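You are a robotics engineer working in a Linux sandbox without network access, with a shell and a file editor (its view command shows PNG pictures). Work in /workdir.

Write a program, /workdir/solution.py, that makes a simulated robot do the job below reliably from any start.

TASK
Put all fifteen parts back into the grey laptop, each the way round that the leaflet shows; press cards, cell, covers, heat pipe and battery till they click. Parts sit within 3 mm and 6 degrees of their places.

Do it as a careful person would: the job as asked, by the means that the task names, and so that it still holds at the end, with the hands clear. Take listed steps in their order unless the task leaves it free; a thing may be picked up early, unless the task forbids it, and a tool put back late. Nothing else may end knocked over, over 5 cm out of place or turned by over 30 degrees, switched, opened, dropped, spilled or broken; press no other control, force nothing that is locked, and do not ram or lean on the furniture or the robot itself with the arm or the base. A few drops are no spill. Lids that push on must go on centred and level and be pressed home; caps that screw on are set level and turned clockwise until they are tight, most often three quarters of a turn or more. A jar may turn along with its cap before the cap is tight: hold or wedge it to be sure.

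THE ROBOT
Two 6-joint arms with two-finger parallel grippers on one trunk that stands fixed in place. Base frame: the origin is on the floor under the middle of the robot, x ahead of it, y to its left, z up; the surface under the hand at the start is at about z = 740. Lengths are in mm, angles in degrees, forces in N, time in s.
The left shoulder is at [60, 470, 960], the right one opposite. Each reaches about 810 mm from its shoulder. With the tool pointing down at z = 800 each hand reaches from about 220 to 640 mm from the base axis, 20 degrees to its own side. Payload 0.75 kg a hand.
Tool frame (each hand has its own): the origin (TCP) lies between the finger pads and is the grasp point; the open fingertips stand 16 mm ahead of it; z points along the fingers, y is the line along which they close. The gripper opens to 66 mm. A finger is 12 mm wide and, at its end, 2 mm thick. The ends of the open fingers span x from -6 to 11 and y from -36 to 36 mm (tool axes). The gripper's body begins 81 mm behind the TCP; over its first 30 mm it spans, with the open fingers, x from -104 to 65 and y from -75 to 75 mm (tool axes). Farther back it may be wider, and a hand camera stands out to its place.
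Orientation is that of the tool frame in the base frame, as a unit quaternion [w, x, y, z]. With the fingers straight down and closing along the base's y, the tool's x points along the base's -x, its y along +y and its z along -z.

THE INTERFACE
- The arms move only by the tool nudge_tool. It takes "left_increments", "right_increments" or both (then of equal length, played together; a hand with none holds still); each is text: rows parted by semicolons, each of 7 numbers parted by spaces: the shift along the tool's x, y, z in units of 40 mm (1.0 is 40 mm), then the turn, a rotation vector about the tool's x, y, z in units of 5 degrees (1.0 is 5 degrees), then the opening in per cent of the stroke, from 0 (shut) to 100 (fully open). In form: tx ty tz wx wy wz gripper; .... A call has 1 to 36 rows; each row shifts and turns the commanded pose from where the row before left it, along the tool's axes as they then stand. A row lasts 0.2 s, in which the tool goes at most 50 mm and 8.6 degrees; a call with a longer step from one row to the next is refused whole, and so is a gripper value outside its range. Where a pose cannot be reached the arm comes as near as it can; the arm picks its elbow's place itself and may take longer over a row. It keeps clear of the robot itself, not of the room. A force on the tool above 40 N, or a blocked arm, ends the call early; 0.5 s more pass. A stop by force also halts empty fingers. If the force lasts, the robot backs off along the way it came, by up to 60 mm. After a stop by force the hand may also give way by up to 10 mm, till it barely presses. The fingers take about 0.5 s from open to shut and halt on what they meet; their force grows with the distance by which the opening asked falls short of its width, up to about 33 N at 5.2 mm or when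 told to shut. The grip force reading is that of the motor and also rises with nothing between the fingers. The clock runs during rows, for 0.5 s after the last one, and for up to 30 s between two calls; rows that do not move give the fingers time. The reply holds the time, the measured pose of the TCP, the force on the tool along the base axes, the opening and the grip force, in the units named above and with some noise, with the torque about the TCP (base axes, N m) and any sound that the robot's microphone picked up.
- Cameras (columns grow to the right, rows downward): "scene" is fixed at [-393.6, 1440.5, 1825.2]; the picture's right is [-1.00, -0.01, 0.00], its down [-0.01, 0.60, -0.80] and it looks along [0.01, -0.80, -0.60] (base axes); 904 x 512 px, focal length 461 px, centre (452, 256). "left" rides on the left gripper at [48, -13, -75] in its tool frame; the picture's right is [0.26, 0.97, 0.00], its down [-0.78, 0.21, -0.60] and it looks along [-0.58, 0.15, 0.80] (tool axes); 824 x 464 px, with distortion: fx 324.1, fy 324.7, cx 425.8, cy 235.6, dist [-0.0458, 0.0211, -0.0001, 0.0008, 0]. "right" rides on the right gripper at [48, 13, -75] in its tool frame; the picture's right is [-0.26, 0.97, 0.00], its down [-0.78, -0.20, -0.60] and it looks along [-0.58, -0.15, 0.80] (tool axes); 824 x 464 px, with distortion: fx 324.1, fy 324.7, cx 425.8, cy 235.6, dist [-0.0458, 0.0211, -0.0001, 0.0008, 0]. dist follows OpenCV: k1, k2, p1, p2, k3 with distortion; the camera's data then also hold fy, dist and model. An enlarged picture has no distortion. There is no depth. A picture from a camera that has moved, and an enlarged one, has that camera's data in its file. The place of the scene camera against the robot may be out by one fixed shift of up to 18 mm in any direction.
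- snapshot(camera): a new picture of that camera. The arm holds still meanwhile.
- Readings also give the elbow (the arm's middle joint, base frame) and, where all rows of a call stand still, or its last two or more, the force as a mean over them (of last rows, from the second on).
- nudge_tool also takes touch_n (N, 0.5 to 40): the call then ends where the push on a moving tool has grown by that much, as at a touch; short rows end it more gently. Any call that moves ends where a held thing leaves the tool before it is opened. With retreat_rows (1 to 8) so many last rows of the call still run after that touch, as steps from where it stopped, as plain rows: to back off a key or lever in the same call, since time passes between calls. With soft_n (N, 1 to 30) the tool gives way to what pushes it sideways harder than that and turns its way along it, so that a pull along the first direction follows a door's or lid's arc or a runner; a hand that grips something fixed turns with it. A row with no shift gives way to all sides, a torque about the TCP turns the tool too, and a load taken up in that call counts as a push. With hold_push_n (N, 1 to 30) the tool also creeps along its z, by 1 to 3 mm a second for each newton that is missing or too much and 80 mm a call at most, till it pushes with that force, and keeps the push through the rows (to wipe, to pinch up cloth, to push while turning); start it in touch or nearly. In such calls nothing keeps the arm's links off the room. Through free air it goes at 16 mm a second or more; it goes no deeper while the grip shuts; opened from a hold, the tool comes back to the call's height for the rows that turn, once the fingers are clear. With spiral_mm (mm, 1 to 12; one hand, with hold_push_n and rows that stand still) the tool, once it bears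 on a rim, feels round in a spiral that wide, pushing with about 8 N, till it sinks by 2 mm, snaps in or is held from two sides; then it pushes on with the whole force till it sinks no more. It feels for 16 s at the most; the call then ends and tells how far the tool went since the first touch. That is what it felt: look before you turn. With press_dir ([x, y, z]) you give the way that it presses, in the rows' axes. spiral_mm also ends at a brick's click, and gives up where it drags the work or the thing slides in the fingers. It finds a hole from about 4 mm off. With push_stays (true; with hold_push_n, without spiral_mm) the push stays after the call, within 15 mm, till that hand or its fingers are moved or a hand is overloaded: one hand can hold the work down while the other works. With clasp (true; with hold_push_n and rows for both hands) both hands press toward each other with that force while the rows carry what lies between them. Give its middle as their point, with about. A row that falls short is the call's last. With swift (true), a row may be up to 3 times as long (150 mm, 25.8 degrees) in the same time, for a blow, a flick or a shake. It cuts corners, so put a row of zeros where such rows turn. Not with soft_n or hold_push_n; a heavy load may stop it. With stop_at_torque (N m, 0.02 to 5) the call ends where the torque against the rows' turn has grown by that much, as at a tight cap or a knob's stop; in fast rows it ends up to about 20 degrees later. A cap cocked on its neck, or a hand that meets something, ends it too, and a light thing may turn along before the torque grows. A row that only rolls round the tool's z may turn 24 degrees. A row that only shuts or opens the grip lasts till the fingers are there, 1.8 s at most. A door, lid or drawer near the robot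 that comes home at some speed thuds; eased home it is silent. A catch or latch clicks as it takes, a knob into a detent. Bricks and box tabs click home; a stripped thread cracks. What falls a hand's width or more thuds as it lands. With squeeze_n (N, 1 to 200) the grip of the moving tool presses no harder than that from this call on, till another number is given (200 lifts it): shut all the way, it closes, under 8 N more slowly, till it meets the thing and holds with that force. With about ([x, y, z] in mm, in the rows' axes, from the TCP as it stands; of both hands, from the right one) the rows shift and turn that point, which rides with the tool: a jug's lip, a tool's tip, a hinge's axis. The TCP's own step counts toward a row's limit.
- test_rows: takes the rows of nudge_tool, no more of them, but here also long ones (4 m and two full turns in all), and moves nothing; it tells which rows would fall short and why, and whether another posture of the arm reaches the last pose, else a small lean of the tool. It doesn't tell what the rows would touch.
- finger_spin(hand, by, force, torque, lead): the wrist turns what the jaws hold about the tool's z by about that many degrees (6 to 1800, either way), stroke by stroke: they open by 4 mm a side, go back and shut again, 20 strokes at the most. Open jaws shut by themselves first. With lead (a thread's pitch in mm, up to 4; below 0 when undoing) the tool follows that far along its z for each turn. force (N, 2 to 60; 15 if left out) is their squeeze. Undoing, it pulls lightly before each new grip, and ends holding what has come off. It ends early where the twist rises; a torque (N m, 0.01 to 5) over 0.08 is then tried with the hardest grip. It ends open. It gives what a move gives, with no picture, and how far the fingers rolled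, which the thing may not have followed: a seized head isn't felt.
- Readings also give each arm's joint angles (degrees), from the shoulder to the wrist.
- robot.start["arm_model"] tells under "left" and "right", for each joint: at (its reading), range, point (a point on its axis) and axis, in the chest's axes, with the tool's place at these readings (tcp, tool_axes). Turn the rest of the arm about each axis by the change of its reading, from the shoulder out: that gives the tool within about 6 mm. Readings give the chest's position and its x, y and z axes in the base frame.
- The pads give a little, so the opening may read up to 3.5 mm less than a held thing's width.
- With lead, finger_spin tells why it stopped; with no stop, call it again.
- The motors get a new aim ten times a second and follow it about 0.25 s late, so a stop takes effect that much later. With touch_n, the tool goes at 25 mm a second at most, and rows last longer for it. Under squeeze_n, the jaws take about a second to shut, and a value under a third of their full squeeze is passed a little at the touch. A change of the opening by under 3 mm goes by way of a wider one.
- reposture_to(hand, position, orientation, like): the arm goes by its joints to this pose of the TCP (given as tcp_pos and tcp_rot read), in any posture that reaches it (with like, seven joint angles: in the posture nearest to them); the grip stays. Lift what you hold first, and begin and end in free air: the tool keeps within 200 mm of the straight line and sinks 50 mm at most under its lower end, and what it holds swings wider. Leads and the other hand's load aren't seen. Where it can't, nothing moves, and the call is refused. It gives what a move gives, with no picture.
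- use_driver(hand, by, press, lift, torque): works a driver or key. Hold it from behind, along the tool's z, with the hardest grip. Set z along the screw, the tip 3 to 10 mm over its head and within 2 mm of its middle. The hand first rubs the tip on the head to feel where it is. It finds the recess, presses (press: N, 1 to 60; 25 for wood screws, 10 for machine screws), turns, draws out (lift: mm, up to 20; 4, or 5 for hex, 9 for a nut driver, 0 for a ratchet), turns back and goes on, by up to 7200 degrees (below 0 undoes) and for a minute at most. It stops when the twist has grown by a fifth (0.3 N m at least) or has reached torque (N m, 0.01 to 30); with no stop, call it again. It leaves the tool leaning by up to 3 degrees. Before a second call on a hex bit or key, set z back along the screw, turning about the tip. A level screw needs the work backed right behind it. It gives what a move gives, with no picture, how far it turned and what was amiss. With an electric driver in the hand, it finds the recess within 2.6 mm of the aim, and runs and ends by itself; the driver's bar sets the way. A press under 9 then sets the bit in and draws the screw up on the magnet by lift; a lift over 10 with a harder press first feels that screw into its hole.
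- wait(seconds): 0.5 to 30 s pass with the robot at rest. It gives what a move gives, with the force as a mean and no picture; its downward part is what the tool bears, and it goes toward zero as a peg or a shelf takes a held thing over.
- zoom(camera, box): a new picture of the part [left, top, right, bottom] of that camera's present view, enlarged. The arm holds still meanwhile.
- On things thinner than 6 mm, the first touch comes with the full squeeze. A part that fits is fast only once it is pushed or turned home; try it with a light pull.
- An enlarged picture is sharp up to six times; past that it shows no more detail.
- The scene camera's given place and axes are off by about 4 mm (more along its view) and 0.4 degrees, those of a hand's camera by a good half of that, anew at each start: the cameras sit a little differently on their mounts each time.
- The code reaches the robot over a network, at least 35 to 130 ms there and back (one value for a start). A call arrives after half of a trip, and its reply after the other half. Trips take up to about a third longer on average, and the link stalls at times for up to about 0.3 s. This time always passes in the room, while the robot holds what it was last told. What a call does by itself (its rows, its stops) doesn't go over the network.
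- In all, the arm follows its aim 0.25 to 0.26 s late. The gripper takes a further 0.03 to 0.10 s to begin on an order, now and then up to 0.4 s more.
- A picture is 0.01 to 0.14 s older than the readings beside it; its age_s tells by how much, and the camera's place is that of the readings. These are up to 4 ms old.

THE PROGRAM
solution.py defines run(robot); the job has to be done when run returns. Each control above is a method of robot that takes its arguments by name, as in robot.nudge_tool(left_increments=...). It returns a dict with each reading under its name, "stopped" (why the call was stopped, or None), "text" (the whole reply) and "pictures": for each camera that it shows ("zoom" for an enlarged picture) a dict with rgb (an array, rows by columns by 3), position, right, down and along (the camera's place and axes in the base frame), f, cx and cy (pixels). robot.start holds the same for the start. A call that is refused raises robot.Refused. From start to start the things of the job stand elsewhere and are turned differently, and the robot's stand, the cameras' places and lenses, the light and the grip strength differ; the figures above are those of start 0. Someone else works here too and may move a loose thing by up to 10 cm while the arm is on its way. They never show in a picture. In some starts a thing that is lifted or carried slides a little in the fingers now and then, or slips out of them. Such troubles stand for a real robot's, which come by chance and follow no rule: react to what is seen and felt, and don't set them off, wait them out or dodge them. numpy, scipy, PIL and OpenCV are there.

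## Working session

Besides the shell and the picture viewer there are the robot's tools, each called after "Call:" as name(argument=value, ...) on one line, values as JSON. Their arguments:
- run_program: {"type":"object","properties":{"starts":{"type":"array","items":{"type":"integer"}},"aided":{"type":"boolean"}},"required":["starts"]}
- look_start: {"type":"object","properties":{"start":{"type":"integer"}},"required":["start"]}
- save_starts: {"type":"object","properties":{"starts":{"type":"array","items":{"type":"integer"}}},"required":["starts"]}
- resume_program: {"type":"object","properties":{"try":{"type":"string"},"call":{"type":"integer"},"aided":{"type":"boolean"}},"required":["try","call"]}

Start 0 reads:
time_s: 0.0
left_tcp_pos: [422.0, 396.1, 972.7]
left_tcp_rot: [-0.004, 0.002, 1.0, 0.002]
left_ft_force: [-0.3, 0.0, -0.3]
left_ft_torque: [0.0, 0.05, 0.02]
left_finger_gap: 66.1
left_grip_force: 0.1
left_joint angles: [11.6, 4.4, 0.0, 101.4, -0.1, 74.7, 11.4]
left_elbow: [141.6, 452.8, 1255.1]
right_tcp_pos: [353.7, 2.2, 970.2]
right_tcp_rot: [-0.004, 0.0, 1.0, -0.006]
right_ft_force: [1.3, 2.4, 0.7]
right_ft_torque: [-0.06, 0.0, 0.02]
right_finger_gap: 66.0
right_grip_force: 0.1
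right_joint angles: [58.1, 48.6, 0.0, 30.6, 0.0, 101.6, 58.0]
right_elbow: [200.4, -246.8, 1115.3]
chest position: [-0.1, -0.0, 960.1]
chest axes: [[1.0, -0.0002, 0.0], [0.0002, 1.0, 0.0], [0.0, 0.0, 1.0]]
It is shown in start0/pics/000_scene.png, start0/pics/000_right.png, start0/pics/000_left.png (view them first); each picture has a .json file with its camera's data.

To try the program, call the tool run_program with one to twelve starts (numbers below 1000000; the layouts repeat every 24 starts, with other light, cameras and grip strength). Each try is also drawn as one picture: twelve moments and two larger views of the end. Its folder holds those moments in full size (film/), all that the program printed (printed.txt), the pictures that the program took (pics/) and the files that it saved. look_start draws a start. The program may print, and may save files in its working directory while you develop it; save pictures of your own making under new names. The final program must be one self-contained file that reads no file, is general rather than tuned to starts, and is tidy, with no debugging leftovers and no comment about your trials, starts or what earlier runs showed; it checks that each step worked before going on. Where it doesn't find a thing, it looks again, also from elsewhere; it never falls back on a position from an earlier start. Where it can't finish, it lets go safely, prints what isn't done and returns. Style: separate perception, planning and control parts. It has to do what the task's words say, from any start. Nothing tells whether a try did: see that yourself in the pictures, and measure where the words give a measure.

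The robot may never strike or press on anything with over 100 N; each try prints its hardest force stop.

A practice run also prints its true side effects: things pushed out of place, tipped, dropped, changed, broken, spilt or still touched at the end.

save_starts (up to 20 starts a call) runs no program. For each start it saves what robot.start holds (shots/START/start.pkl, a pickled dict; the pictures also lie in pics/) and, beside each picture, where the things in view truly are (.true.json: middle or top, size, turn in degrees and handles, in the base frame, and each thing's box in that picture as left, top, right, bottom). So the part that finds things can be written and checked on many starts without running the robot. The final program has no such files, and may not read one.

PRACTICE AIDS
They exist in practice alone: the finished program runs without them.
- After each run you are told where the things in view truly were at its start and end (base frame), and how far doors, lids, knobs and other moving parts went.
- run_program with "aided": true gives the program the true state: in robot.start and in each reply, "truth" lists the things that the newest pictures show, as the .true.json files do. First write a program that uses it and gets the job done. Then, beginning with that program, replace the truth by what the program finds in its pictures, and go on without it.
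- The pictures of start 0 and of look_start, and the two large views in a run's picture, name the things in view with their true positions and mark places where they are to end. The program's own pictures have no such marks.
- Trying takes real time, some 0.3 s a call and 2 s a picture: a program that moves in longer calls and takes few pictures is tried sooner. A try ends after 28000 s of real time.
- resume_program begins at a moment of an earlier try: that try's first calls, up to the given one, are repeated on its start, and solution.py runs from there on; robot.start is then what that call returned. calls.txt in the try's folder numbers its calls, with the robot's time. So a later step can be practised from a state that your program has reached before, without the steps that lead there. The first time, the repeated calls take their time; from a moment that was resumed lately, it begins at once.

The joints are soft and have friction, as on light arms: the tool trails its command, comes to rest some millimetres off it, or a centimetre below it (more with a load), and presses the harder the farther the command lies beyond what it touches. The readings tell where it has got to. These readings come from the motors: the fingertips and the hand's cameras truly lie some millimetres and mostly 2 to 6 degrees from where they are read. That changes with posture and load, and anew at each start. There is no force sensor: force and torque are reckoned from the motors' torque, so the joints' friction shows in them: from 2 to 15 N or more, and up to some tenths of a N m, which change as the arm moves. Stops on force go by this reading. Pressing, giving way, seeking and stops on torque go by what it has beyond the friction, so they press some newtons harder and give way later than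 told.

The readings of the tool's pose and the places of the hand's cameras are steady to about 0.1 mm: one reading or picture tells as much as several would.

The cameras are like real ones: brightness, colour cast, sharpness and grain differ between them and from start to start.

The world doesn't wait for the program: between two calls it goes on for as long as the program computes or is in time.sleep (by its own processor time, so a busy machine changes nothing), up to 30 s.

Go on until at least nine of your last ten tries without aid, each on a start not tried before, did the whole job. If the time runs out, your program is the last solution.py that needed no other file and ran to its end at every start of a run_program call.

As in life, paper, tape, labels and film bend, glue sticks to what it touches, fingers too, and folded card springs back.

```bash
cd /workdir; ls -laR . | head -50; nproc; free -g; python3 -c "import cv2, numpy, scipy; print(cv2.__version__, numpy.__version__, scipy.__version__)"; python3 --version; pip list 2>/dev/null
```

```text
.:
total 16
drwxr-xr-x  4 agent agent 4096 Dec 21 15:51 .
drwxr-xr-x 22 root  root  4096 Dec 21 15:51 ..
drwxr-xr-x  2 agent agent 4096 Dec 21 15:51 pics
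drwxr-xr-x  3 agent agent 4096 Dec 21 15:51 start0

./pics:
total 8
drwxr-xr-x 2 agent agent 4096 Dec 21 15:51 .
drwxr-xr-x 4 agent agent 4096 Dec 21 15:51 ..

./start0:
total 12
drwxr-xr-x 3 agent agent 4096 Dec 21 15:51 .
drwxr-xr-x 4 agent agent 4096 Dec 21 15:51 ..
drwxr-xr-x 2 agent agent 4096 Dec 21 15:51 pics

./start0/pics:
total 1704
drwxr-xr-x 2 agent agent   4096 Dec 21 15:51 .
drwxr-xr-x 3 agent agent   4096 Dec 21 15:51 ..
-rw-r--r-- 1 agent agent    275 Jan  1  1970 000_left.json
-rw-r--r-- 1 agent agent 464940 Jan  1  1970 000_left.png
-rw-r--r-- 1 agent agent    274 Jan  1  1970 000_right.json
-rw-r--r-- 1 agent agent 529935 Jan  1  1970 000_right.png
-rw-r--r-- 1 agent agent    197 Jan  1  1970 000_scene.json
-rw-r--r-- 1 agent agent 720989 Jan  1  1970 000_scene.png
2
               total        used        free      shared  buff/cache   available
Mem:               3           0           3           0           0           3
Swap:              0           0           0
4.12.0 2.3.5 1.16.1
Python 3.13.15
```

View /workdir/start0/pics/000_scene.png

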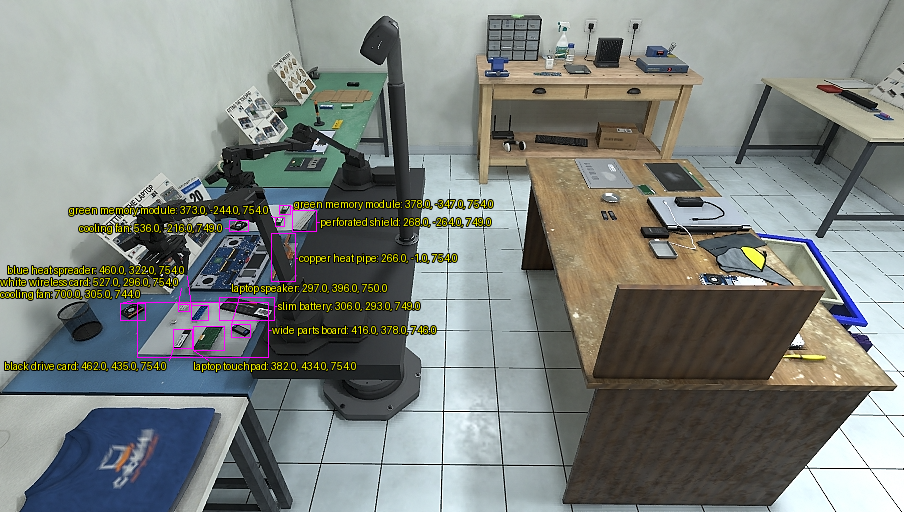

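View /workdir/start0/pics/000_right.png

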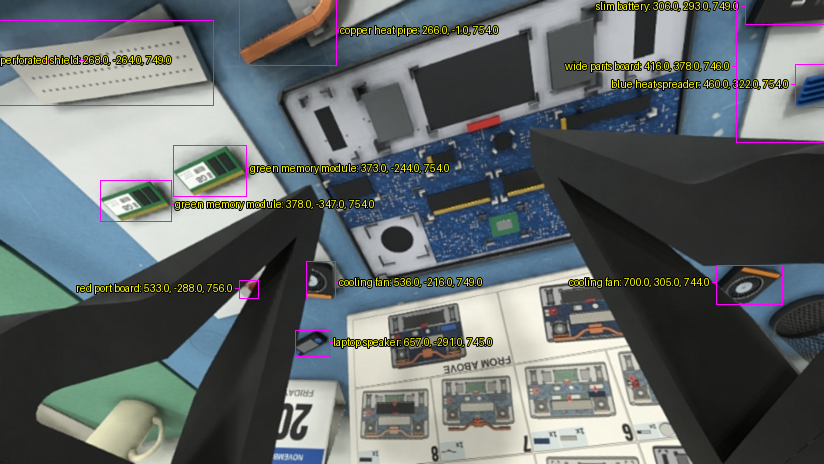

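View /workdir/start0/pics/000_left.png

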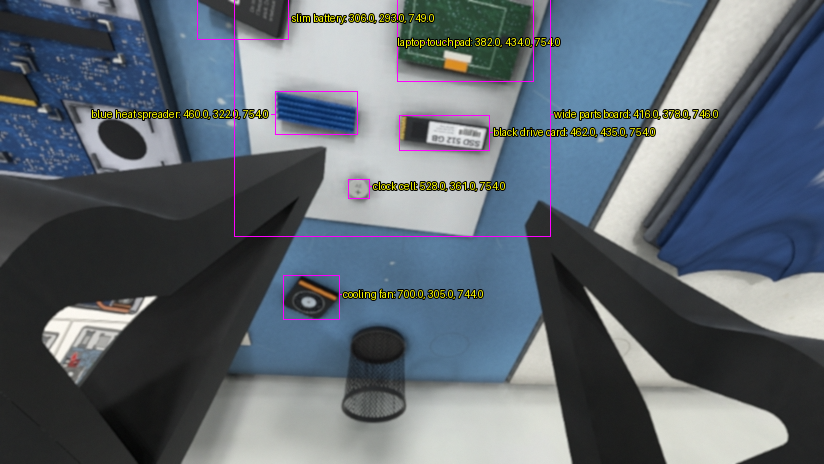

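Call:
save_starts(starts=[0,1,2,3,4,5,6,7,8,9,10,11])

```text
shots/0: start.pkl, pics/000_scene.true.json, pics/000_right.true.json, pics/000_left.true.json
shots/1: start.pkl, pics/000_scene.true.json, pics/000_right.true.json, pics/000_left.true.json
shots/2: start.pkl, pics/000_scene.true.json, pics/000_right.true.json, pics/000_left.true.json
shots/3: start.pkl, pics/000_scene.true.json, pics/000_right.true.json, pics/000_left.true.json
shots/4: start.pkl, pics/000_scene.true.json, pics/000_right.true.json, pics/000_left.true.json
shots/5: start.pkl, pics/000_scene.true.json, pics/000_right.true.json, pics/000_left.true.json
shots/6: start.pkl, pics/000_scene.true.json, pics/000_right.true.json, pics/000_left.true.json
shots/7: start.pkl, pics/000_scene.true.json, pics/000_right.true.json, pics/000_left.true.json
shots/8: start.pkl, pics/000_scene.true.json, pics/000_right.true.json, pics/000_left.true.json
shots/9: start.pkl, pics/000_scene.true.json, pics/000_right.true.json, pics/000_left.true.json
shots/10: start.pkl, pics/000_scene.true.json, pics/000_right.true.json, pics/000_left.true.json
shots/11: start.pkl, pics/000_scene.true.json, pics/000_right.true.json, pics/000_left.true.json
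```

```bash
cd /workdir; cat start0/pics/*.json; echo; find . -type f | head -50
```

```text
{"position": [374.3, 382.6, 1048.3], "right": [-0.2543, 0.9671, 0.0045], "down": [0.7808, 0.2025, 0.5911], "along": [0.5708, 0.1538, -0.8066], "f": 324.1, "cx": 425.8, "cy": 235.6, "fy": 324.7, "dist": [-0.0458, 0.0211, -0.0001, 0.0008, 0], "model": "radial", "age_s": 0.043}{"position": [306.3, 15.2, 1045.2], "right": [0.2542, 0.967, -0.014], "down": [0.7801, -0.1963, 0.5941], "along": [0.5718, -0.1619, -0.8043], "f": 324.1, "cx": 425.8, "cy": 235.6, "fy": 324.7, "dist": [-0.0458, 0.0211, -0.0001, 0.0008, 0], "model": "radial", "age_s": 0.027}{"position": [-393.6, 1440.5, 1825.2], "right": [-0.9999, -0.0122, 0.0], "down": [-0.0073, 0.597, -0.8022], "along": [0.0098, -0.8022, -0.597], "f": 460.6, "cx": 452.0, "cy": 256.0, "age_s": 0.047}
./shots/3/start.pkl
./shots/3/pics/000_scene.png
./shots/3/pics/000_left.json
./shots/3/pics/000_left.png
./shots/3/pics/000_scene.json
./shots/3/pics/000_scene.true.json
./shots/3/pics/000_right.true.json
./shots/3/pics/000_right.png
./shots/3/pics/000_left.true.json
./shots/3/pics/000_right.json
./shots/8/start.pkl
./shots/8/pics/000_scene.png
./shots/8/pics/000_left.json
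./shots/8/pics/000_left.png
./shots/8/pics/000_scene.json
./shots/8/pics/000_scene.true.json
./shots/8/pics/000_right.true.json
./shots/8/pics/000_right.png
./shots/8/pics/000_left.true.json
./shots/8/pics/000_right.json
./shots/5/start.pkl
./shots/5/pics/000_scene.png
./shots/5/pics/000_left.json
./shots/5/pics/000_left.png
./shots/5/pics/000_scene.json
./shots/5/pics/000_scene.true.json
./shots/5/pics/000_right.true.json
./shots/5/pics/000_right.png
./shots/5/pics/000_left.true.json
./shots/5/pics/000_right.json
./shots/9/start.pkl
./shots/9/pics/000_scene.png
./shots/9/pics/000_left.json
./shots/9/pics/000_left.png
./shots/9/pics/000_scene.json
./shots/9/pics/000_scene.true.json
./shots/9/pics/000_right.true.json
./shots/9/pics/000_right.png
./shots/9/pics/000_left.true.json
./shots/9/pics/000_right.json
./shots/2/start.pkl
./shots/2/pics/000_scene.png
./shots/2/pics/000_left.json
./shots/2/pics/000_left.png
./shots/2/pics/000_scene.json
./shots/2/pics/000_scene.true.json
./shots/2/pics/000_right.true.json
./shots/2/pics/000_right.png
./shots/2/pics/000_left.true.json
./shots/2/pics/000_right.json
```

Call:
save_starts(starts=[12,13,14,15,16,17,18,19,20,21,22,23])

```text
shots/12: start.pkl, pics/000_scene.true.json, pics/000_right.true.json, pics/000_left.true.json
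shots/13: start.pkl, pics/000_scene.true.json, pics/000_right.true.json, pics/000_left.true.json
shots/14: start.pkl, pics/000_scene.true.json, pics/000_right.true.json, pics/000_left.true.json
shots/15: start.pkl, pics/000_scene.true.json, pics/000_right.true.json, pics/000_left.true.json
shots/16: start.pkl, pics/000_scene.true.json, pics/000_right.true.json, pics/000_left.true.json
shots/17: start.pkl, pics/000_scene.true.json, pics/000_right.true.json, pics/000_left.true.json
shots/18: start.pkl, pics/000_scene.true.json, pics/000_right.true.json, pics/000_left.true.json
shots/19: start.pkl, pics/000_scene.true.json, pics/000_right.true.json, pics/000_left.true.json
shots/20: start.pkl, pics/000_scene.true.json, pics/000_right.true.json, pics/000_left.true.json
shots/21: start.pkl, pics/000_scene.true.json, pics/000_right.true.json, pics/000_left.true.json
shots/22: start.pkl, pics/000_scene.true.json, pics/000_right.true.json, pics/000_left.true.json
shots/23: start.pkl, pics/000_scene.true.json, pics/000_right.true.json, pics/000_left.true.json
```

```bash
cd /workdir; cat shots/0/pics/000_scene.true.json; echo; cat shots/0/pics/000_right.true.json; echo;  cat shots/0/pics/000_left.true.json; echo; python3 -c "
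import pickle
d=pickle.load(open('shots/0/start.pkl','rb'))
for k,v in d.items():
    if k=='pictures':
        for c,p in v.items(): print(c,{a:(b if a!='rgb' else b.shape) for a,b in p.items()})
    else: print(k,':',v)
"
```

```text
{"time_s": 0.0, "things": [{"name": "laptop touchpad", "centre": [382.0, 434.0, 754.0], "size": [96.0, 54.0, 4.0], "yaw": -91.0, "tilt": 0, "foot_top_z": [752.0, 756.0], "box": [193, 326, 224, 350]}, {"name": "laptop speaker", "centre": [297.0, 396.0, 750.0], "size": [24.0, 62.0, 10.0], "yaw": 62.0, "tilt": 0, "foot_top_z": [745.0, 755.0], "box": [231, 324, 250, 337]}, {"name": "laptop speaker", "centre": [657.0, -291.0, 745.0], "size": [24.0, 62.0, 10.0], "yaw": -160.0, "tilt": 0, "foot_top_z": [740.0, 750.0]}, {"name": "cooling fan", "centre": [700.0, 305.0, 744.0], "size": [54.0, 54.0, 9.0], "yaw": 60.0, "tilt": 0, "foot_top_z": [740.0, 749.0], "box": [120, 303, 145, 320]}, {"name": "cooling fan", "centre": [536.0, -216.0, 749.0], "size": [54.0, 54.0, 9.0], "yaw": -114.0, "tilt": 0, "foot_top_z": [745.0, 754.0], "box": [229, 220, 248, 231]}, {"name": "green memory module", "centre": [373.0, -244.0, 754.0], "size": [70.0, 30.0, 4.0], "yaw": -85.0, "tilt": 0, "foot_top_z": [752.0, 756.0], "box": [275, 217, 284, 226]}, {"name": "green memory module", "centre": [378.0, -347.0, 754.0], "size": [70.0, 30.0, 4.0], "yaw": -89.0, "tilt": 0, "foot_top_z": [752.0, 756.0], "box": [279, 205, 290, 214]}, {"name": "black drive card", "centre": [462.0, 435.0, 754.0], "size": [80.0, 22.0, 4.0], "yaw": -89.0, "tilt": 0, "foot_top_z": [752.0, 756.0], "box": [173, 329, 192, 348]}, {"name": "white wireless card", "centre": [527.0, 296.0, 754.0], "size": [30.0, 22.0, 4.0], "yaw": -91.0, "tilt": 0, "foot_top_z": [752.0, 756.0], "box": [178, 304, 189, 311]},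 {"name": "clock cell", "centre": [528.0, 361.0, 754.0], "size": [20.0, 20.0, 3.0], "yaw": -91.0, "tilt": 0, "foot_top_z": [752.0, 755.0]}, {"name": "red port board", "centre": [533.0, -288.0, 756.0], "size": [44.0, 30.0, 8.0], "yaw": -84.0, "tilt": 0, "foot_top_z": [752.0, 760.0]}, {"name": "copper heat pipe", "centre": [266.0, -1.0, 754.0], "size": [293.0, 52.0, 10.0], "yaw": -86.0, "tilt": 0, "foot_top_z": [749.0, 759.0], "box": [271, 233, 295, 281]}, {"name": "blue heat spreader", "centre": [460.0, 322.0, 754.0], "size": [66.0, 22.0, 5.0], "yaw": -93.0, "tilt": 0, "foot_top_z": [752.0, 757.0], "box": [191, 305, 208, 320]}, {"name": "perforated shield", "centre": [268.0, -264.0, 749.0], "size": [160.0, 40.0, 8.0], "yaw": 80.0, "tilt": 0, "foot_top_z": [745.0, 753.0], "box": [292, 210, 316, 231]}, {"name": "slim battery", "centre": [306.0, 293.0, 749.0], "size": [196.0, 56.0, 9.0], "yaw": 164.0, "tilt": 0, "foot_top_z": [745.0, 754.0], "box": [219, 297, 274, 320]}, {"name": "wide parts board", "centre": [416.0, 378.0, 746.0], "size": [236.0, 320.0, 12.0], "yaw": -91.0, "tilt": 0, "foot_top_z": [740.0, 752.0], "box": [137, 302, 268, 357]}]}
{"time_s": 0.0, "things": [{"name": "laptop touchpad", "centre": [382.0, 434.0, 754.0], "size": [96.0, 54.0, 4.0], "yaw": -91.0, "tilt": 0, "foot_top_z": [752.0, 756.0]}, {"name": "laptop speaker", "centre": [297.0, 396.0, 750.0], "size": [24.0, 62.0, 10.0], "yaw": 62.0, "tilt": 0, "foot_top_z": [745.0, 755.0]}, {"name": "laptop speaker", "centre": [657.0, -291.0, 745.0], "size": [24.0, 62.0, 10.0], "yaw": -160.0, "tilt": 0, "foot_top_z": [740.0, 750.0], "box": [295, 330, 329, 356]}, {"name": "cooling fan", "centre": [700.0, 305.0, 744.0], "size": [54.0, 54.0, 9.0], "yaw": 60.0, "tilt": 0, "foot_top_z": [740.0, 749.0], "box": [716, 265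, 782, 304]}, {"name": "cooling fan", "centre": [536.0, -216.0, 749.0], "size": [54.0, 54.0, 9.0], "yaw": -114.0, "tilt": 0, "foot_top_z": [745.0, 754.0], "box": [306, 261, 335, 299]}, {"name": "green memory module", "centre": [373.0, -244.0, 754.0], "size": [70.0, 30.0, 4.0], "yaw": -85.0, "tilt": 0, "foot_top_z": [752.0, 756.0], "box": [173, 145, 246, 196]}, {"name": "green memory module", "centre": [378.0, -347.0, 754.0], "size": [70.0, 30.0, 4.0], "yaw": -89.0, "tilt": 0, "foot_top_z": [752.0, 756.0], "box": [100, 180, 171, 221]}, {"name": "black drive card", "centre": [462.0, 435.0, 754.0], "size": [80.0, 22.0, 4.0], "yaw": -89.0, "tilt": 0, "foot_top_z": [752.0, 756.0]}, {"name": "white wireless card", "centre": [527.0, 296.0, 754.0], "size": [30.0, 22.0, 4.0], "yaw": -91.0, "tilt": 0, "foot_top_z": [752.0, 756.0]}, {"name": "clock cell", "centre": [528.0, 361.0, 754.0], "size": [20.0, 20.0, 3.0], "yaw": -91.0, "tilt": 0, "foot_top_z": [752.0, 755.0]}, {"name": "red port board", "centre": [533.0, -288.0, 756.0], "size": [44.0, 30.0, 8.0], "yaw": -84.0, "tilt": 0, "foot_top_z": [752.0, 760.0], "box": [239, 280, 258, 298]}, {"name": "copper heat pipe", "centre": [266.0, -1.0, 754.0], "size": [293.0, 52.0, 10.0], "yaw": -86.0, "tilt": 0, "foot_top_z": [749.0, 759.0], "box": [239, -2, 336, 65]}, {"name": "blue heat spreader", "centre": [460.0, 322.0, 754.0], "size": [66.0, 22.0, 5.0], "yaw": -93.0, "tilt": 0, "foot_top_z": [752.0, 757.0], "box": [795, 64, 859, 107]}, {"name": "perforated shield", "centre": [268.0, -264.0, 749.0], "size": [160.0, 40.0, 8.0], "yaw": 80.0, "tilt": 0, "foot_top_z": [745.0, 753.0], "box": [-3, 20, 213, 105]}, {"name": "slim battery", "centre": [306.0, 293.0, 749.0], "size": [196.0, 56.0, 9.0], "yaw": 164.0, "tilt": 0, "foot_top_z": [745.0,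 754.0], "box": [745, -9, 856, 24]}, {"name": "wide parts board", "centre": [416.0, 378.0, 746.0], "size": [236.0, 320.0, 12.0], "yaw": -91.0, "tilt": 0, "foot_top_z": [740.0, 752.0], "box": [736, -10, 865, 142]}]}
{"time_s": 0.0, "things": [{"name": "laptop touchpad", "centre": [382.0, 434.0, 754.0], "size": [96.0, 54.0, 4.0], "yaw": -91.0, "tilt": 0, "foot_top_z": [752.0, 756.0], "box": [397, -2, 533, 81]}, {"name": "laptop speaker", "centre": [297.0, 396.0, 750.0], "size": [24.0, 62.0, 10.0], "yaw": 62.0, "tilt": 0, "foot_top_z": [745.0, 755.0]}, {"name": "laptop speaker", "centre": [657.0, -291.0, 745.0], "size": [24.0, 62.0, 10.0], "yaw": -160.0, "tilt": 0, "foot_top_z": [740.0, 750.0]}, {"name": "cooling fan", "centre": [700.0, 305.0, 744.0], "size": [54.0, 54.0, 9.0], "yaw": 60.0, "tilt": 0, "foot_top_z": [740.0, 749.0], "box": [283, 275, 339, 319]}, {"name": "cooling fan", "centre": [536.0, -216.0, 749.0], "size": [54.0, 54.0, 9.0], "yaw": -114.0, "tilt": 0, "foot_top_z": [745.0, 754.0]}, {"name": "green memory module", "centre": [373.0, -244.0, 754.0], "size": [70.0, 30.0, 4.0], "yaw": -85.0, "tilt": 0, "foot_top_z": [752.0, 756.0]}, {"name": "green memory module", "centre": [378.0, -347.0, 754.0], "size": [70.0, 30.0, 4.0], "yaw": -89.0, "tilt": 0, "foot_top_z": [752.0, 756.0]}, {"name": "black drive card", "centre": [462.0, 435.0, 754.0], "size": [80.0, 22.0, 4.0], "yaw": -89.0, "tilt": 0, "foot_top_z": [752.0, 756.0], "box": [399, 115, 489, 150]}, {"name": "white wireless card", "centre": [527.0, 296.0, 754.0], "size": [30.0, 22.0, 4.0], "yaw": -91.0, "tilt": 0, "foot_top_z": [752.0, 756.0]}, {"name": "clock cell", "centre": [528.0, 361.0, 754.0], "size": [20.0, 20.0, 3.0], "yaw": -91.0, "tilt": 0, "foot_top_z": [752.0, 755.0], "box": [348, 179, 369, 198]}, {"name":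 "red port board", "centre": [533.0, -288.0, 756.0], "size": [44.0, 30.0, 8.0], "yaw": -84.0, "tilt": 0, "foot_top_z": [752.0, 760.0]}, {"name": "copper heat pipe", "centre": [266.0, -1.0, 754.0], "size": [293.0, 52.0, 10.0], "yaw": -86.0, "tilt": 0, "foot_top_z": [749.0, 759.0]}, {"name": "blue heat spreader", "centre": [460.0, 322.0, 754.0], "size": [66.0, 22.0, 5.0], "yaw": -93.0, "tilt": 0, "foot_top_z": [752.0, 757.0], "box": [275, 91, 357, 134]}, {"name": "perforated shield", "centre": [268.0, -264.0, 749.0], "size": [160.0, 40.0, 8.0], "yaw": 80.0, "tilt": 0, "foot_top_z": [745.0, 753.0]}, {"name": "slim battery", "centre": [306.0, 293.0, 749.0], "size": [196.0, 56.0, 9.0], "yaw": 164.0, "tilt": 0, "foot_top_z": [745.0, 754.0], "box": [197, -1, 288, 39]}, {"name": "wide parts board", "centre": [416.0, 378.0, 746.0], "size": [236.0, 320.0, 12.0], "yaw": -91.0, "tilt": 0, "foot_top_z": [740.0, 752.0], "box": [234, -2, 550, 236]}]}
stopped : None
text : time_s: 0.0
left_tcp_pos: [422.0, 396.1, 972.7]
left_tcp_rot: [-0.004, 0.002, 1.0, 0.002]
left_ft_force: [-0.3, 0.0, -0.3]
left_ft_torque: [0.0, 0.05, 0.02]
left_finger_gap: 66.1
left_grip_force: 0.1
left_joint angles: [11.6, 4.4, 0.0, 101.4, -0.1, 74.7, 11.4]
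left_elbow: [141.6, 452.8, 1255.1]
right_tcp_pos: [353.7, 2.2, 970.2]
right_tcp_rot: [-0.004, 0.0, 1.0, -0.006]
right_ft_force: [1.3, 2.4, 0.7]
right_ft_torque: [-0.06, 0.0, 0.02]
right_finger_gap: 66.0
right_grip_force: 0.1
right_joint angles: [58.1, 48.6, 0.0, 30.6, 0.0, 101.6, 58.0]
right_elbow: [200.4, -246.8, 1115.3]
chest position: [-0.1, -0.0, 960.1]
chest axes: [[1.0, -0.0002, 0.0], [0.0002, 1.0, 0.0], [0.0, 0.0, 1.0]]
time_s : 0.0
left_tcp_pos : [422.0, 396.1, 972.7]
left_tcp_rot : [-0.004, 0.002, 1.0, 0.002]
left_ft_force : [-0.3, 0.0, -0.3]
left_ft_torque : [0.0, 0.05, 0.02]
left_finger_gap : 66.1
left_grip_force : 0.1
left_joint angles : [11.6, 4.4, 0.0, 101.4, -0.1, 74.7, 11.4]
left_elbow : [141.6, 452.8, 1255.1]
right_tcp_pos : [353.7, 2.2, 970.2]
right_tcp_rot : [-0.004, 0.0, 1.0, -0.006]
right_ft_force : [1.3, 2.4, 0.7]
right_ft_torque : [-0.06, 0.0, 0.02]
right_finger_gap : 66.0
right_grip_force : 0.1
right_joint angles : [58.1, 48.6, 0.0, 30.6, 0.0, 101.6, 58.0]
right_elbow : [200.4, -246.8, 1115.3]
chest position : [-0.1, -0.0, 960.1]
chest axes : [[1.0, -0.0002, 0.0], [0.0002, 1.0, 0.0], [0.0, 0.0, 1.0]]
scene {'position': array([-393.6, 1440.5, 1825.2]), 'right': array([-0.9999, -0.0122,  0.    ]), 'down': array([-0.0073,  0.597 , -0.8022]), 'along': array([ 0.0098, -0.8022, -0.597 ]), 'f': 460.6, 'cx': 452.0, 'cy': 256.0, 'age_s': 0.047, 'rgb': (512, 904, 3)}
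right {'position': array([ 306.3,   15.2, 1045.2]), 'right': array([ 0.2542,  0.967 , -0.014 ]), 'down': array([ 0.7801, -0.1963,  0.5941]), 'along': array([ 0.5718, -0.1619, -0.8043]), 'f': 324.1, 'cx': 425.8, 'cy': 235.6, 'fy': 324.7, 'dist': array([-0.0458,  0.0211, -0.0001,  0.0008,  0.    ]), 'model': 'radial', 'age_s': 0.027, 'rgb': (464, 824, 3)}
left {'position': array([ 374.3,  382.6, 1048.3]), 'right': array([-0.2543,  0.9671,  0.0045]), 'down': array([0.7808, 0.2025, 0.5911]), 'along': array([ 0.5708,  0.1538, -0.8066]), 'f': 324.1, 'cx': 425.8, 'cy': 235.6, 'fy': 324.7, 'dist': array([-0.0458,  0.0211, -0.0001,  0.0008,  0.    ]), 'model': 'radial', 'age_s': 0.043, 'rgb': (464, 824, 3)}
arm_model : {'left': {'at': [11.58, 4.44, 0.0, 101.42, -0.08, 74.7, 11.4], 'range': [[-175.0, 175.0], [-104.0, 70.0], [0.0, 0.0], [2.0, 178.0], [-175.0, 175.0], [-105.0, 126.0], [-175.0, 175.0]], 'point': [[60.0, 470.0, -48.0], [60.0, 470.0, 0.0], [60.0, 470.0, 0.0], [140.9, 453.4, 294.5], [329.4, 414.8, 239.8], [423.6, 395.5, 212.5], [422.6, 395.9, 107.8]], 'axis': [[0.0, 0.0, -1.0], [0.2007, 0.9797, 0.0], [0.0, 0.0, 0.0], [0.2007, 0.9797, 0.0], [-0.9424, 0.193, 0.2733], [0.201, 0.9796, 0.0013], [0.0093, -0.0032, 1.0]], 'slides': [False, False, False, False, False, False, False], 'tcp': [421.8, 396.2, 12.8], 'tool_axes': [[-1.0, 0.0026, 0.0085], [0.0026, 1.0, 0.0032], [-0.0085, 0.0032, -1.0]]}, 'right': {'at': [58.11, 48.6, 0.0, 30.6, 0.0, 101.63, 58.0], 'range': [[-175.0, 175.0], [-104.0, 70.0], [0.0, 0.0], [2.0, 178.0], [-175.0, 175.0], [-105.0, 126.0], [-175.0, 175.0]], 'point': [[60.0, -470.0, -48.1], [60.0, -470.0, 0.0], [60.0, -470.0, 0.0], [199.7, -245.5, 153.7], [303.5, -78.7, 191.2], [355.4, 4.7, 209.9], [354.5, 3.4, 105.2]], 'axis': [[0.0, 0.0, 1.0], [-0.8491, 0.5283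, 0.0], [0.0, 0.0, 0.0], [-0.8491, 0.5283, 0.0], [0.5189, 0.834, 0.1874], [-0.8491, 0.5283, 0.0], [-0.0077, -0.0124, -0.9999]], 'slides': [False, False, False, False, False, False, False], 'tcp': [353.9, 2.2, 10.2], 'tool_axes': [[-1.0, -0.0011, 0.0069], [-0.0012, 0.9999, -0.0124], [-0.0069, -0.0124, -0.9999]]}}
```

```bash
cd /workdir; python3 -c "
import json
for s in range(24):
    d={}
    seen=[]
    for c in ['scene','left','right']:
        t=json.load(open(f'shots/{s}/pics/000_{c}.true.json'))
        for th in t['things']:
            k=(th['name'],tuple(th['centre']))
            if k not in d: d[k]=th
    print('--',s)
    print('; '.join(f\"{th['name'].split()[-1] if 'card' not in th['name'] and 'board' not in th['name'] else th['name'].split()[1]} {int(th['centre'][0])},{int(th['centre'][1])},{int(th['foot_top_z'][0])} y{int(th['yaw'])}\"+(f\" t{th['tilt']}\" if th['tilt'] else '') for th in d.values()))
"
python3 -c "
import pickle
for s in range(24):
    d=pickle.load(open(f'/workdir/shots/{s}/start.pkl','rb'))
    print(s,d['left_tcp_pos'],d['right_tcp_pos'],d['pictures']['scene']['position'],d['pictures']['scene']['f'],d['pictures']['left']['f'],d['pictures']['right']['f'],d['pictures']['left']['cx'], d['chest position'])
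"
```

```text
-- 0
touchpad 382,434,752 y-91; speaker 297,396,745 y62; speaker 657,-291,740 y-160; fan 700,305,740 y60; fan 536,-216,745 y-114; module 373,-244,752 y-85; module 378,-347,752 y-89; drive 462,435,752 y-89; wireless 527,296,752 y-91; cell 528,361,752 y-91; port 533,-288,752 y-84; pipe 266,-1,749 y-86; spreader 460,322,752 y-93; shield 268,-264,745 y80; battery 306,293,745 y164; parts 416,378,740 y-91
-- 1
touchpad 415,360,752 y-90; speaker 490,493,740 y114; speaker 507,-519,740 y-114; fan 698,292,740 y-64; fan 606,-256,745 y176; module 426,-272,752 y-89; module 424,-376,752 y-93; drive 495,363,752 y-88; wireless 562,225,752 y-90; cell 562,290,752 y-90; port 582,-328,752 y-88; pipe 311,-5,749 y-91; spreader 495,250,752 y-92; shield 299,-367,745 y72; battery 343,212,745 y-9; parts 450,305,740 y-90
-- 2
touchpad 457,340,752 y-91; speaker 702,227,740 y-92; speaker 511,-511,740 y-98 t11; fan 432,239,745 y-166; fan 672,-315,740 y-47 t7; module 477,-342,752 y-86; module 479,-446,752 y-90; drive 537,341,752 y-89; wireless 600,202,752 y-91; cell 602,267,752 y-91; port 635,-390,752 y-85; pipe 357,-25,749 y-98; spreader 534,228,752 y-93; shield 387,-489,745 y-114; battery 339,302,745 y77; rest 363,-26,740 y-98
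-- 3
touchpad 415,360,752 y-90; speaker 497,477,740 y63; speaker 672,-364,740 y13; fan 675,238,740 y-108; fan 640,-267,740 y75 t5; module 417,-263,752 y-88; module 417,-367,752 y-92; drive 495,363,752 y-88; wireless 562,225,752 y-90; cell 562,290,752 y-90; port 574,-315,752 y-87; pipe 309,-13,749 y-98; spreader 495,250,752 y-92; shield 344,-315,745 y-89; battery 296,347,745 y-103; rest 315,-14,740 y-98
-- 4
touchpad 495,434,752 y-88; speaker 745,446,740 y139; speaker 650,-430,745 y73; fan 511,285,745 y-25; fan 638,-326,745 y-176; module 577,-279,752 y-84; module 585,-383,752 y-88; drive 575,440,752 y-86; wireless 647,305,752 y-88; cell 645,370,752 y-88; port 737,-319,752 y-83; pipe 407,33,749 y-96; spreader 579,327,752 y-90; shield 468,-413,745 y64; battery 412,375,745 y-88; parts 532,380,740 y-88
-- 5
touchpad 473,364,752 y-90; speaker 754,303,740 y-106; speaker 558,-441,745 y-28; fan 472,244,745 y-86; fan 584,-355,745 y19; module 505,-281,752 y-92; module 498,-385,752 y-96; drive 553,367,752 y-88; wireless 619,229,752 y-90; cell 620,294,752 y-90; port 658,-345,752 y-91; pipe 354,29,749 y-90; spreader 553,254,752 y-92; shield 418,-362,745 y-101; battery 378,365,745 y-95; rest 360,29,740 y-90
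-- 6
touchpad 362,455,752 y-90; speaker 628,299,740 y-130; speaker 588,-140,740 y-41; fan 379,299,745 y101; fan 483,-179,745 y105; module 344,-230,752 y-86; module 348,-334,752 y-90; drive 442,457,752 y-88; wireless 508,319,752 y-90; cell 509,384,752 y-90; port 503,-275,752 y-85; pipe 263,45,749 y-91; spreader 441,344,752 y-92; shield 369,-429,740 y-16 t3; battery 255,354,745 y96; rest 269,45,740 y-91
-- 7
touchpad 404,529,752 y-95; speaker 613,540,740 y107 t6; speaker 473,-200,745 y-176; fan 596,355,740 y-130 t6; fan 415,-342,740 y75; module 368,-133,752 y-88; module 368,-237,752 y-92; drive 484,525,752 y-93; wireless 538,381,752 y-95; cell 544,446,752 y-95; port 525,-185,752 y-87; pipe 267,139,749 y-97; spreader 474,412,752 y-97; shield 273,-155,745 y-64; battery 314,482,745 y-95; rest 273,138,740 y-97
-- 8
touchpad 436,409,752 y-88; speaker 686,184,740 y-88; speaker 401,-494,740 y-73; fan 312,217,740 y106 t6; fan 475,-248,745 y88; module 417,-287,752 y-89; module 415,-391,752 y-93; drive 516,415,752 y-86; wireless 588,280,752 y-88; cell 585,345,752 y-88; port 573,-341,752 y-88; pipe 312,-64,749 y-84; spreader 520,303,752 y-90; shield 306,-311,745 y-114; battery 330,429,745 y79; parts 473,356,740 y-88
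-- 9
touchpad 396,358,752 y-91; speaker 656,218,740 y-112; speaker 673,-429,740 y-113 t5; fan 539,362,745 y143; fan 521,-419,745 y-73; module 470,-303,752 y-96; module 455,-406,752 y-100; drive 476,360,752 y-89; wireless 541,221,752 y-91; cell 542,286,752 y-91; port 617,-377,752 y-95; pipe 302,0,749 y-85; spreader 474,247,752 y-93; shield 330,-422,740 y-77 t7; battery 310,304,745 y-91; parts 430,302,740 y-91
-- 10
touchpad 425,457,752 y-90; speaker 737,385,740 y15; speaker 579,-448,740 y78; fan 439,315,745 y-162; fan 275,-172,740 y-119 t8; module 406,-221,752 y-87; module 408,-325,752 y-91; drive 505,460,752 y-88; wireless 573,323,752 y-90; cell 572,388,752 y-90; port 564,-269,752 y-86; pipe 309,52,749 y-85; spreader 505,347,752 y-92; shield 314,-325,745 y-72; battery 339,478,745 y-97; rest 315,52,740 y-85
-- 11
touchpad 410,442,752 y-105; speaker 564,374,745 y71; speaker 223,-265,740 y-80 t6; fan 379,326,745 y-101; fan 605,-395,740 y-101; module 368,-233,752 y-88; module 368,-337,752 y-92; drive 488,424,752 y-103; wireless 517,273,752 y-105; cell 534,336,752 y-105; port 525,-285,752 y-87; pipe 262,43,749 y-83; spreader 459,315,752 y-107; shield 305,-248,745 y86; battery 275,375,745 y78; parts 430,380,740 y-105
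-- 12
touchpad 415,460,752 y-90; speaker 597,521,745 y-47; speaker 581,-211,745 y-65; fan 714,381,740 y-100; fan 501,-407,740 y-90 t5; module 496,-221,752 y-92; module 489,-325,752 y-96; drive 495,463,752 y-88; wireless 562,325,752 y-90; cell 562,390,752 y-90; port 649,-284,752 y-91; pipe 320,101,749 y-91; spreader 495,350,752 y-92; shield 410,-211,745 y77; battery 309,466,745 y84; parts 450,405,740 y-90
-- 13
touchpad 453,506,752 y-90; speaker 637,632,740 y19; speaker 558,-276,745 y158; fan 448,409,745 y168; fan 662,-313,740 y-86 t9; module 516,-140,752 y-92; module 508,-244,752 y-96; drive 533,509,752 y-88; wireless 599,370,752 y-90; cell 599,435,752 y-90; port 668,-204,752 y-91; pipe 349,117,749 y-93; spreader 532,396,752 y-92; shield 435,-155,745 y97; battery 346,431,745 y106; rest 355,116,740 y-93
-- 14
touchpad 465,360,752 y-90; speaker 587,471,740 y-85; speaker 478,-497,740 y-144 t5; fan 664,236,740 y2 t9; fan 582,-460,745 y179; module 489,-314,752 y-91; module 484,-418,752 y-95; drive 545,363,752 y-88; cell 612,290,752 y-90; port 643,-374,752 y-90; pipe 355,-36,749 y-95; spreader 545,250,752 y-92; shield 364,-290,740 y-75 t5; battery 344,263,745 y-89; rest 361,-36,740 y-95; parts 500,305,740 y-90
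-- 15
touchpad 415,460,752 y-90; speaker 679,346,740 y78; speaker 287,-264,740 y-143 t8; fan 399,306,745 y-19; fan 562,-165,745 y-124; module 422,-227,752 y-77; module 442,-328,752 y-81; drive 495,463,752 y-88; wireless 562,325,752 y-90; cell 562,390,752 y-90; port 586,-247,752 y-76; pipe 314,94,749 y-88; spreader 495,350,752 y-92; shield 586,-348,745 y156; battery 282,457,740 y-87 t7; rest 320,94,740 y-88
-- 16
touchpad 358,402,752 y-88; speaker 282,515,740 y-57; speaker 213,-217,740 y158 t8; fan 696,237,740 y52; fan 610,-224,740 y169; module 355,-242,752 y-88; module 355,-346,752 y-92; drive 438,408,752 y-86; cell 507,338,752 y-88; port 512,-295,752 y-87; pipe 255,41,749 y-84; spreader 442,295,752 y-90; shield 264,-390,745 y-82; battery 275,344,745 y-88; parts 395,348,740 y-88; rest 261,42,740 y-84
-- 17
touchpad 409,300,752 y-93; speaker 551,423,740 y158; speaker 394,-566,740 y-56; fan 414,461,740 y-126; fan 533,-512,740 y12 t5; module 438,-320,752 y-91; module 433,-424,752 y-95; drive 489,299,752 y-91; wireless 549,158,752 y-93; cell 553,223,752 y-93; port 593,-379,752 y-90; pipe 287,-45,749 y-88; spreader 484,186,752 y-95; shield 301,-300,740 y-101 t7; battery 316,256,745 y74; rest 293,-45,740 y-88
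-- 18
touchpad 367,467,752 y-96; speaker 529,491,745 y113; speaker 498,-182,745 y63; fan 565,311,740 y-84 t6; fan 713,-190,740 y92; module 348,-200,752 y-89; module 346,-304,752 y-93; drive 447,462,752 y-94; wireless 499,317,752 y-96; cell 506,382,752 y-96; port 504,-256,752 y-88; pipe 263,98,749 y-92; spreader 435,349,752 y-98; shield 276,-375,740 y-85 t3; battery 277,421,745 y-96; rest 269,97,740 y-92
-- 19
touchpad 496,466,752 y-101; speaker 675,168,740 y-164; speaker 599,-167,740 y89; fan 474,348,745 y-97; fan 538,-472,740 y122 t5; module 424,-267,752 y-100; module 403,-369,752 y-104; drive 575,454,752 y-99; wireless 616,306,752 y-101; cell 628,370,752 y-101; port 568,-349,752 y-99; pipe 307,52,749 y-83; spreader 555,343,752 y-103; shield 322,-255,745 y-103; battery 402,427,745 y-101; bracket 415,-830,752 y-92
-- 20
touchpad 373,412,752 y-77; speaker 539,493,745 y-90; speaker 459,-256,745 y155; fan 394,307,745 y28; fan 451,-458,740 y-179 t7; module 388,-284,752 y-88; module 388,-388,752 y-92; drive 450,433,752 y-75; wireless 546,313,752 y-77; cell 532,377,752 y-77; port 545,-338,752 y-87; pipe 265,6,749 y-91; spreader 475,323,752 y-79; shield 257,-377,740 y82 t7; battery 302,340,745 y-77; parts 419,366,740 y-77
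-- 21
touchpad 434,483,752 y-74; speaker 618,536,745 y-136; speaker 497,-179,745 y109; fan 470,391,745 y46; fan 691,-272,740 y84; module 418,-183,752 y-88; module 418,-287,752 y-92; drive 510,508,752 y-72; wireless 612,393,752 y-74; cell 594,455,752 y-74; port 575,-235,752 y-87; pipe 317,66,749 y-95; spreader 541,399,752 y-76; shield 324,-192,745 y52; battery 367,407,745 y-74; rest 323,66,740 y-95
-- 22
touchpad 365,360,752 y-90; speaker 590,272,740 y1; fan 365,240,745 y-86; fan 679,-372,740 y172; module 357,-304,752 y-85; module 363,-408,752 y-89; drive 445,363,752 y-88; wireless 512,225,752 y-90; cell 512,290,752 y-90; port 517,-347,752 y-84; pipe 256,-58,749 y-88; spreader 445,250,752 y-92; shield 253,-438,745 y64; battery 230,296,740 y-96 t6; rest 262,-58,740 y-88; parts 400,305,740 y-90
-- 23
touchpad 469,406,752 y-89; speaker 764,440,740 y-12; speaker 350,-207,745 y94; fan 432,281,745 y-93; fan 753,-311,740 y-29; module 459,-224,752 y-86; module 462,-328,752 y-90; drive 549,410,752 y-87; wireless 618,272,752 y-89; cell 617,337,752 y-89; port 617,-271,752 y-85; pipe 366,33,749 y-89; spreader 550,297,752 y-91; shield 363,-354,745 y-42; battery 336,394,740 y-85 t7; rest 372,33,740 y-89
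0 [422.0, 396.1, 972.7] [353.7, 2.2, 970.2] [-393.6 1440.5 1825.2] 460.6 324.1 324.1 425.8 [-0.1, -0.0, 960.1]
1 [460.0, 340.4, 1002.9] [350.4, -47.0, 997.9] [-257.2 1021.9 2186.4] 483.9 324.1 324.1 425.8 [-0.1, 0.1, 960.1]
2 [363.3, 207.5, 1053.6] [350.9, -45.6, 1025.2] [   -8.7 -1458.5  1686.1] 486.8 324.1 324.1 425.8 [0.0, 0.0, 960.0]
3 [413.3, 321.5, 1078.7] [352.9, -27.5, 989.2] [-561.1 -998.5 2208.4] 502.0 324.1 324.1 425.8 [-0.0, 0.2, 959.9]
4 [366.9, 355.4, 976.8] [387.8, -627.2, 1038.0] [ -49.6  849.5 2270.9] 500.2 324.1 324.1 425.8 [0.1, 0.0, 960.1]
5 [390.7, 334.3, 1071.2] [346.8, -71.5, 983.8] [-1068.6 -1256.3  1755.3] 505.2 324.1 324.1 425.8 [-0.1, 0.1, 959.9]
6 [285.6, 347.5, 1046.8] [288.8, -2.8, 948.1] [-1052.6 -1524.9  2034.1] 624.3 324.1 324.1 425.8 [0.2, 0.0, 960.0]
7 [349.3, 403.5, 1068.5] [288.5, 14.9, 947.8] [-304.3 -918.9 2217.3] 512.9 324.1 324.1 425.8 [0.1, -0.1, 960.2]
8 [392.1, 399.5, 979.1] [286.8, -41.6, 1074.6] [-1410.4  1255.5  2116.4] 591.5 324.1 324.1 425.8 [0.2, 0.0, 960.0]
9 [399.5, 270.9, 1049.1] [283.1, -62.2, 1066.9] [-512.9 1442.9 2271. ] 624.8 324.1 324.1 425.8 [-0.1, -0.1, 960.0]
10 [305.3, 371.7, 1046.7] [289.4, -26.4, 1051.6] [-738.7 1548.2 2235.3] 624.2 324.1 324.1 425.8 [0.0, -0.0, 959.9]
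11 [341.2, 311.1, 989.8] [289.7, 4.8, 1050.1] [-574.2 1099.1 2198.3] 526.3 324.1 324.1 425.8 [0.2, 0.1, 960.0]
12 [418.0, 409.1, 994.9] [398.9, -593.8, 933.7] [ -598.2 -1294.1  1987.2] 525.0 324.1 324.1 425.8 [-0.1, 0.0, 960.1]
13 [352.0, 465.8, 1044.6] [289.7, 2.9, 1004.8] [-754.  -832.3 2180.5] 513.6 324.1 324.1 425.8 [0.0, -0.0, 960.1]
14 [440.8, 344.6, 981.2] [351.6, -39.2, 986.1] [-1135.6 -1273.9  2219.9] 647.4 324.1 324.1 425.8 [-0.2, -0.0, 960.1]
15 [354.1, 453.4, 1024.9] [288.4, 24.6, 948.0] [-1304.8 -1284.5  2111.2] 642.5 324.1 324.1 425.8 [0.0, 0.1, 960.0]
16 [386.0, 411.6, 974.2] [289.7, -8.0, 1010.3] [-227.8 1280.  1978. ] 466.1 324.1 324.1 425.8 [-0.0, -0.0, 960.0]
17 [347.9, 232.1, 1077.1] [282.8, -64.7, 1035.9] [ -805.1 -1017.6  2174.1] 517.0 324.1 324.1 425.8 [0.0, 0.0, 959.9]
18 [338.4, 344.3, 995.0] [286.3, 39.2, 947.7] [-375.8 1486.2 2319.7] 620.7 324.1 324.1 425.8 [0.1, 0.0, 960.0]
19 [432.6, 353.0, 1040.5] [395.7, -603.4, 957.8] [ -283.6 -1158.   2080.4] 501.4 324.1 324.1 425.8 [-0.2, -0.0, 960.0]
20 [353.4, 310.1, 1051.7] [289.3, -27.3, 1078.6] [-861.  1698.6 1900.7] 602.0 324.1 324.1 425.8 [0.0, 0.1, 960.0]
21 [306.2, 322.8, 1057.1] [289.8, 12.3, 1034.5] [-769.4 1191.2 2181.7] 529.1 324.1 324.1 425.8 [-0.1, -0.2, 959.9]
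22 [334.8, 251.8, 1051.7] [288.0, -30.2, 1036.5] [ 106.1 1293.2 1737.1] 514.1 324.1 324.1 425.8 [0.0, -0.1, 959.8]
23 [415.6, 378.1, 1054.7] [350.4, -43.9, 988.7] [ -848.3 -1014.6  2144.2] 526.6 324.1 324.1 425.8 [0.0, -0.1, 960.0]
```

Call:
look_start(start=1)

```text
time_s: 0.0
left_tcp_pos: [460.0, 340.4, 1002.9]
left_tcp_rot: [-0.006, 0.001, 1.0, 0.002]
left_ft_force: [-0.1, 0.5, 0.2]
left_ft_torque: [0.0, -0.01, -0.02]
left_finger_gap: 66.0
left_grip_force: 0.1
left_joint angles: [17.9, 13.0, 0.0, 84.0, 0.1, 83.8, 17.8]
left_elbow: [180.0, 431.2, 1238.5]
right_tcp_pos: [350.4, -47.0, 997.9]
right_tcp_rot: [-0.004, -0.001, 1.0, -0.005]
right_ft_force: [-0.6, -0.2, -0.3]
right_ft_torque: [0.06, -0.02, -0.02]
right_finger_gap: 66.2
right_grip_force: 0.1
right_joint angles: [55.5, 33.9, 0.0, 51.9, 0.1, 95.0, 55.3]
right_elbow: [184.7, -291.7, 1179.5]
chest position: [-0.1, 0.1, 960.1]
chest axes: [[1.0, 0.0, 0.0], [0.0, 1.0, 0.0], [0.0, 0.0, 1.0]]
pictures: runs/003_start1/pics/000_scene.png, runs/003_start1/pics/000_right.png, runs/003_start1/pics/000_left.png
```

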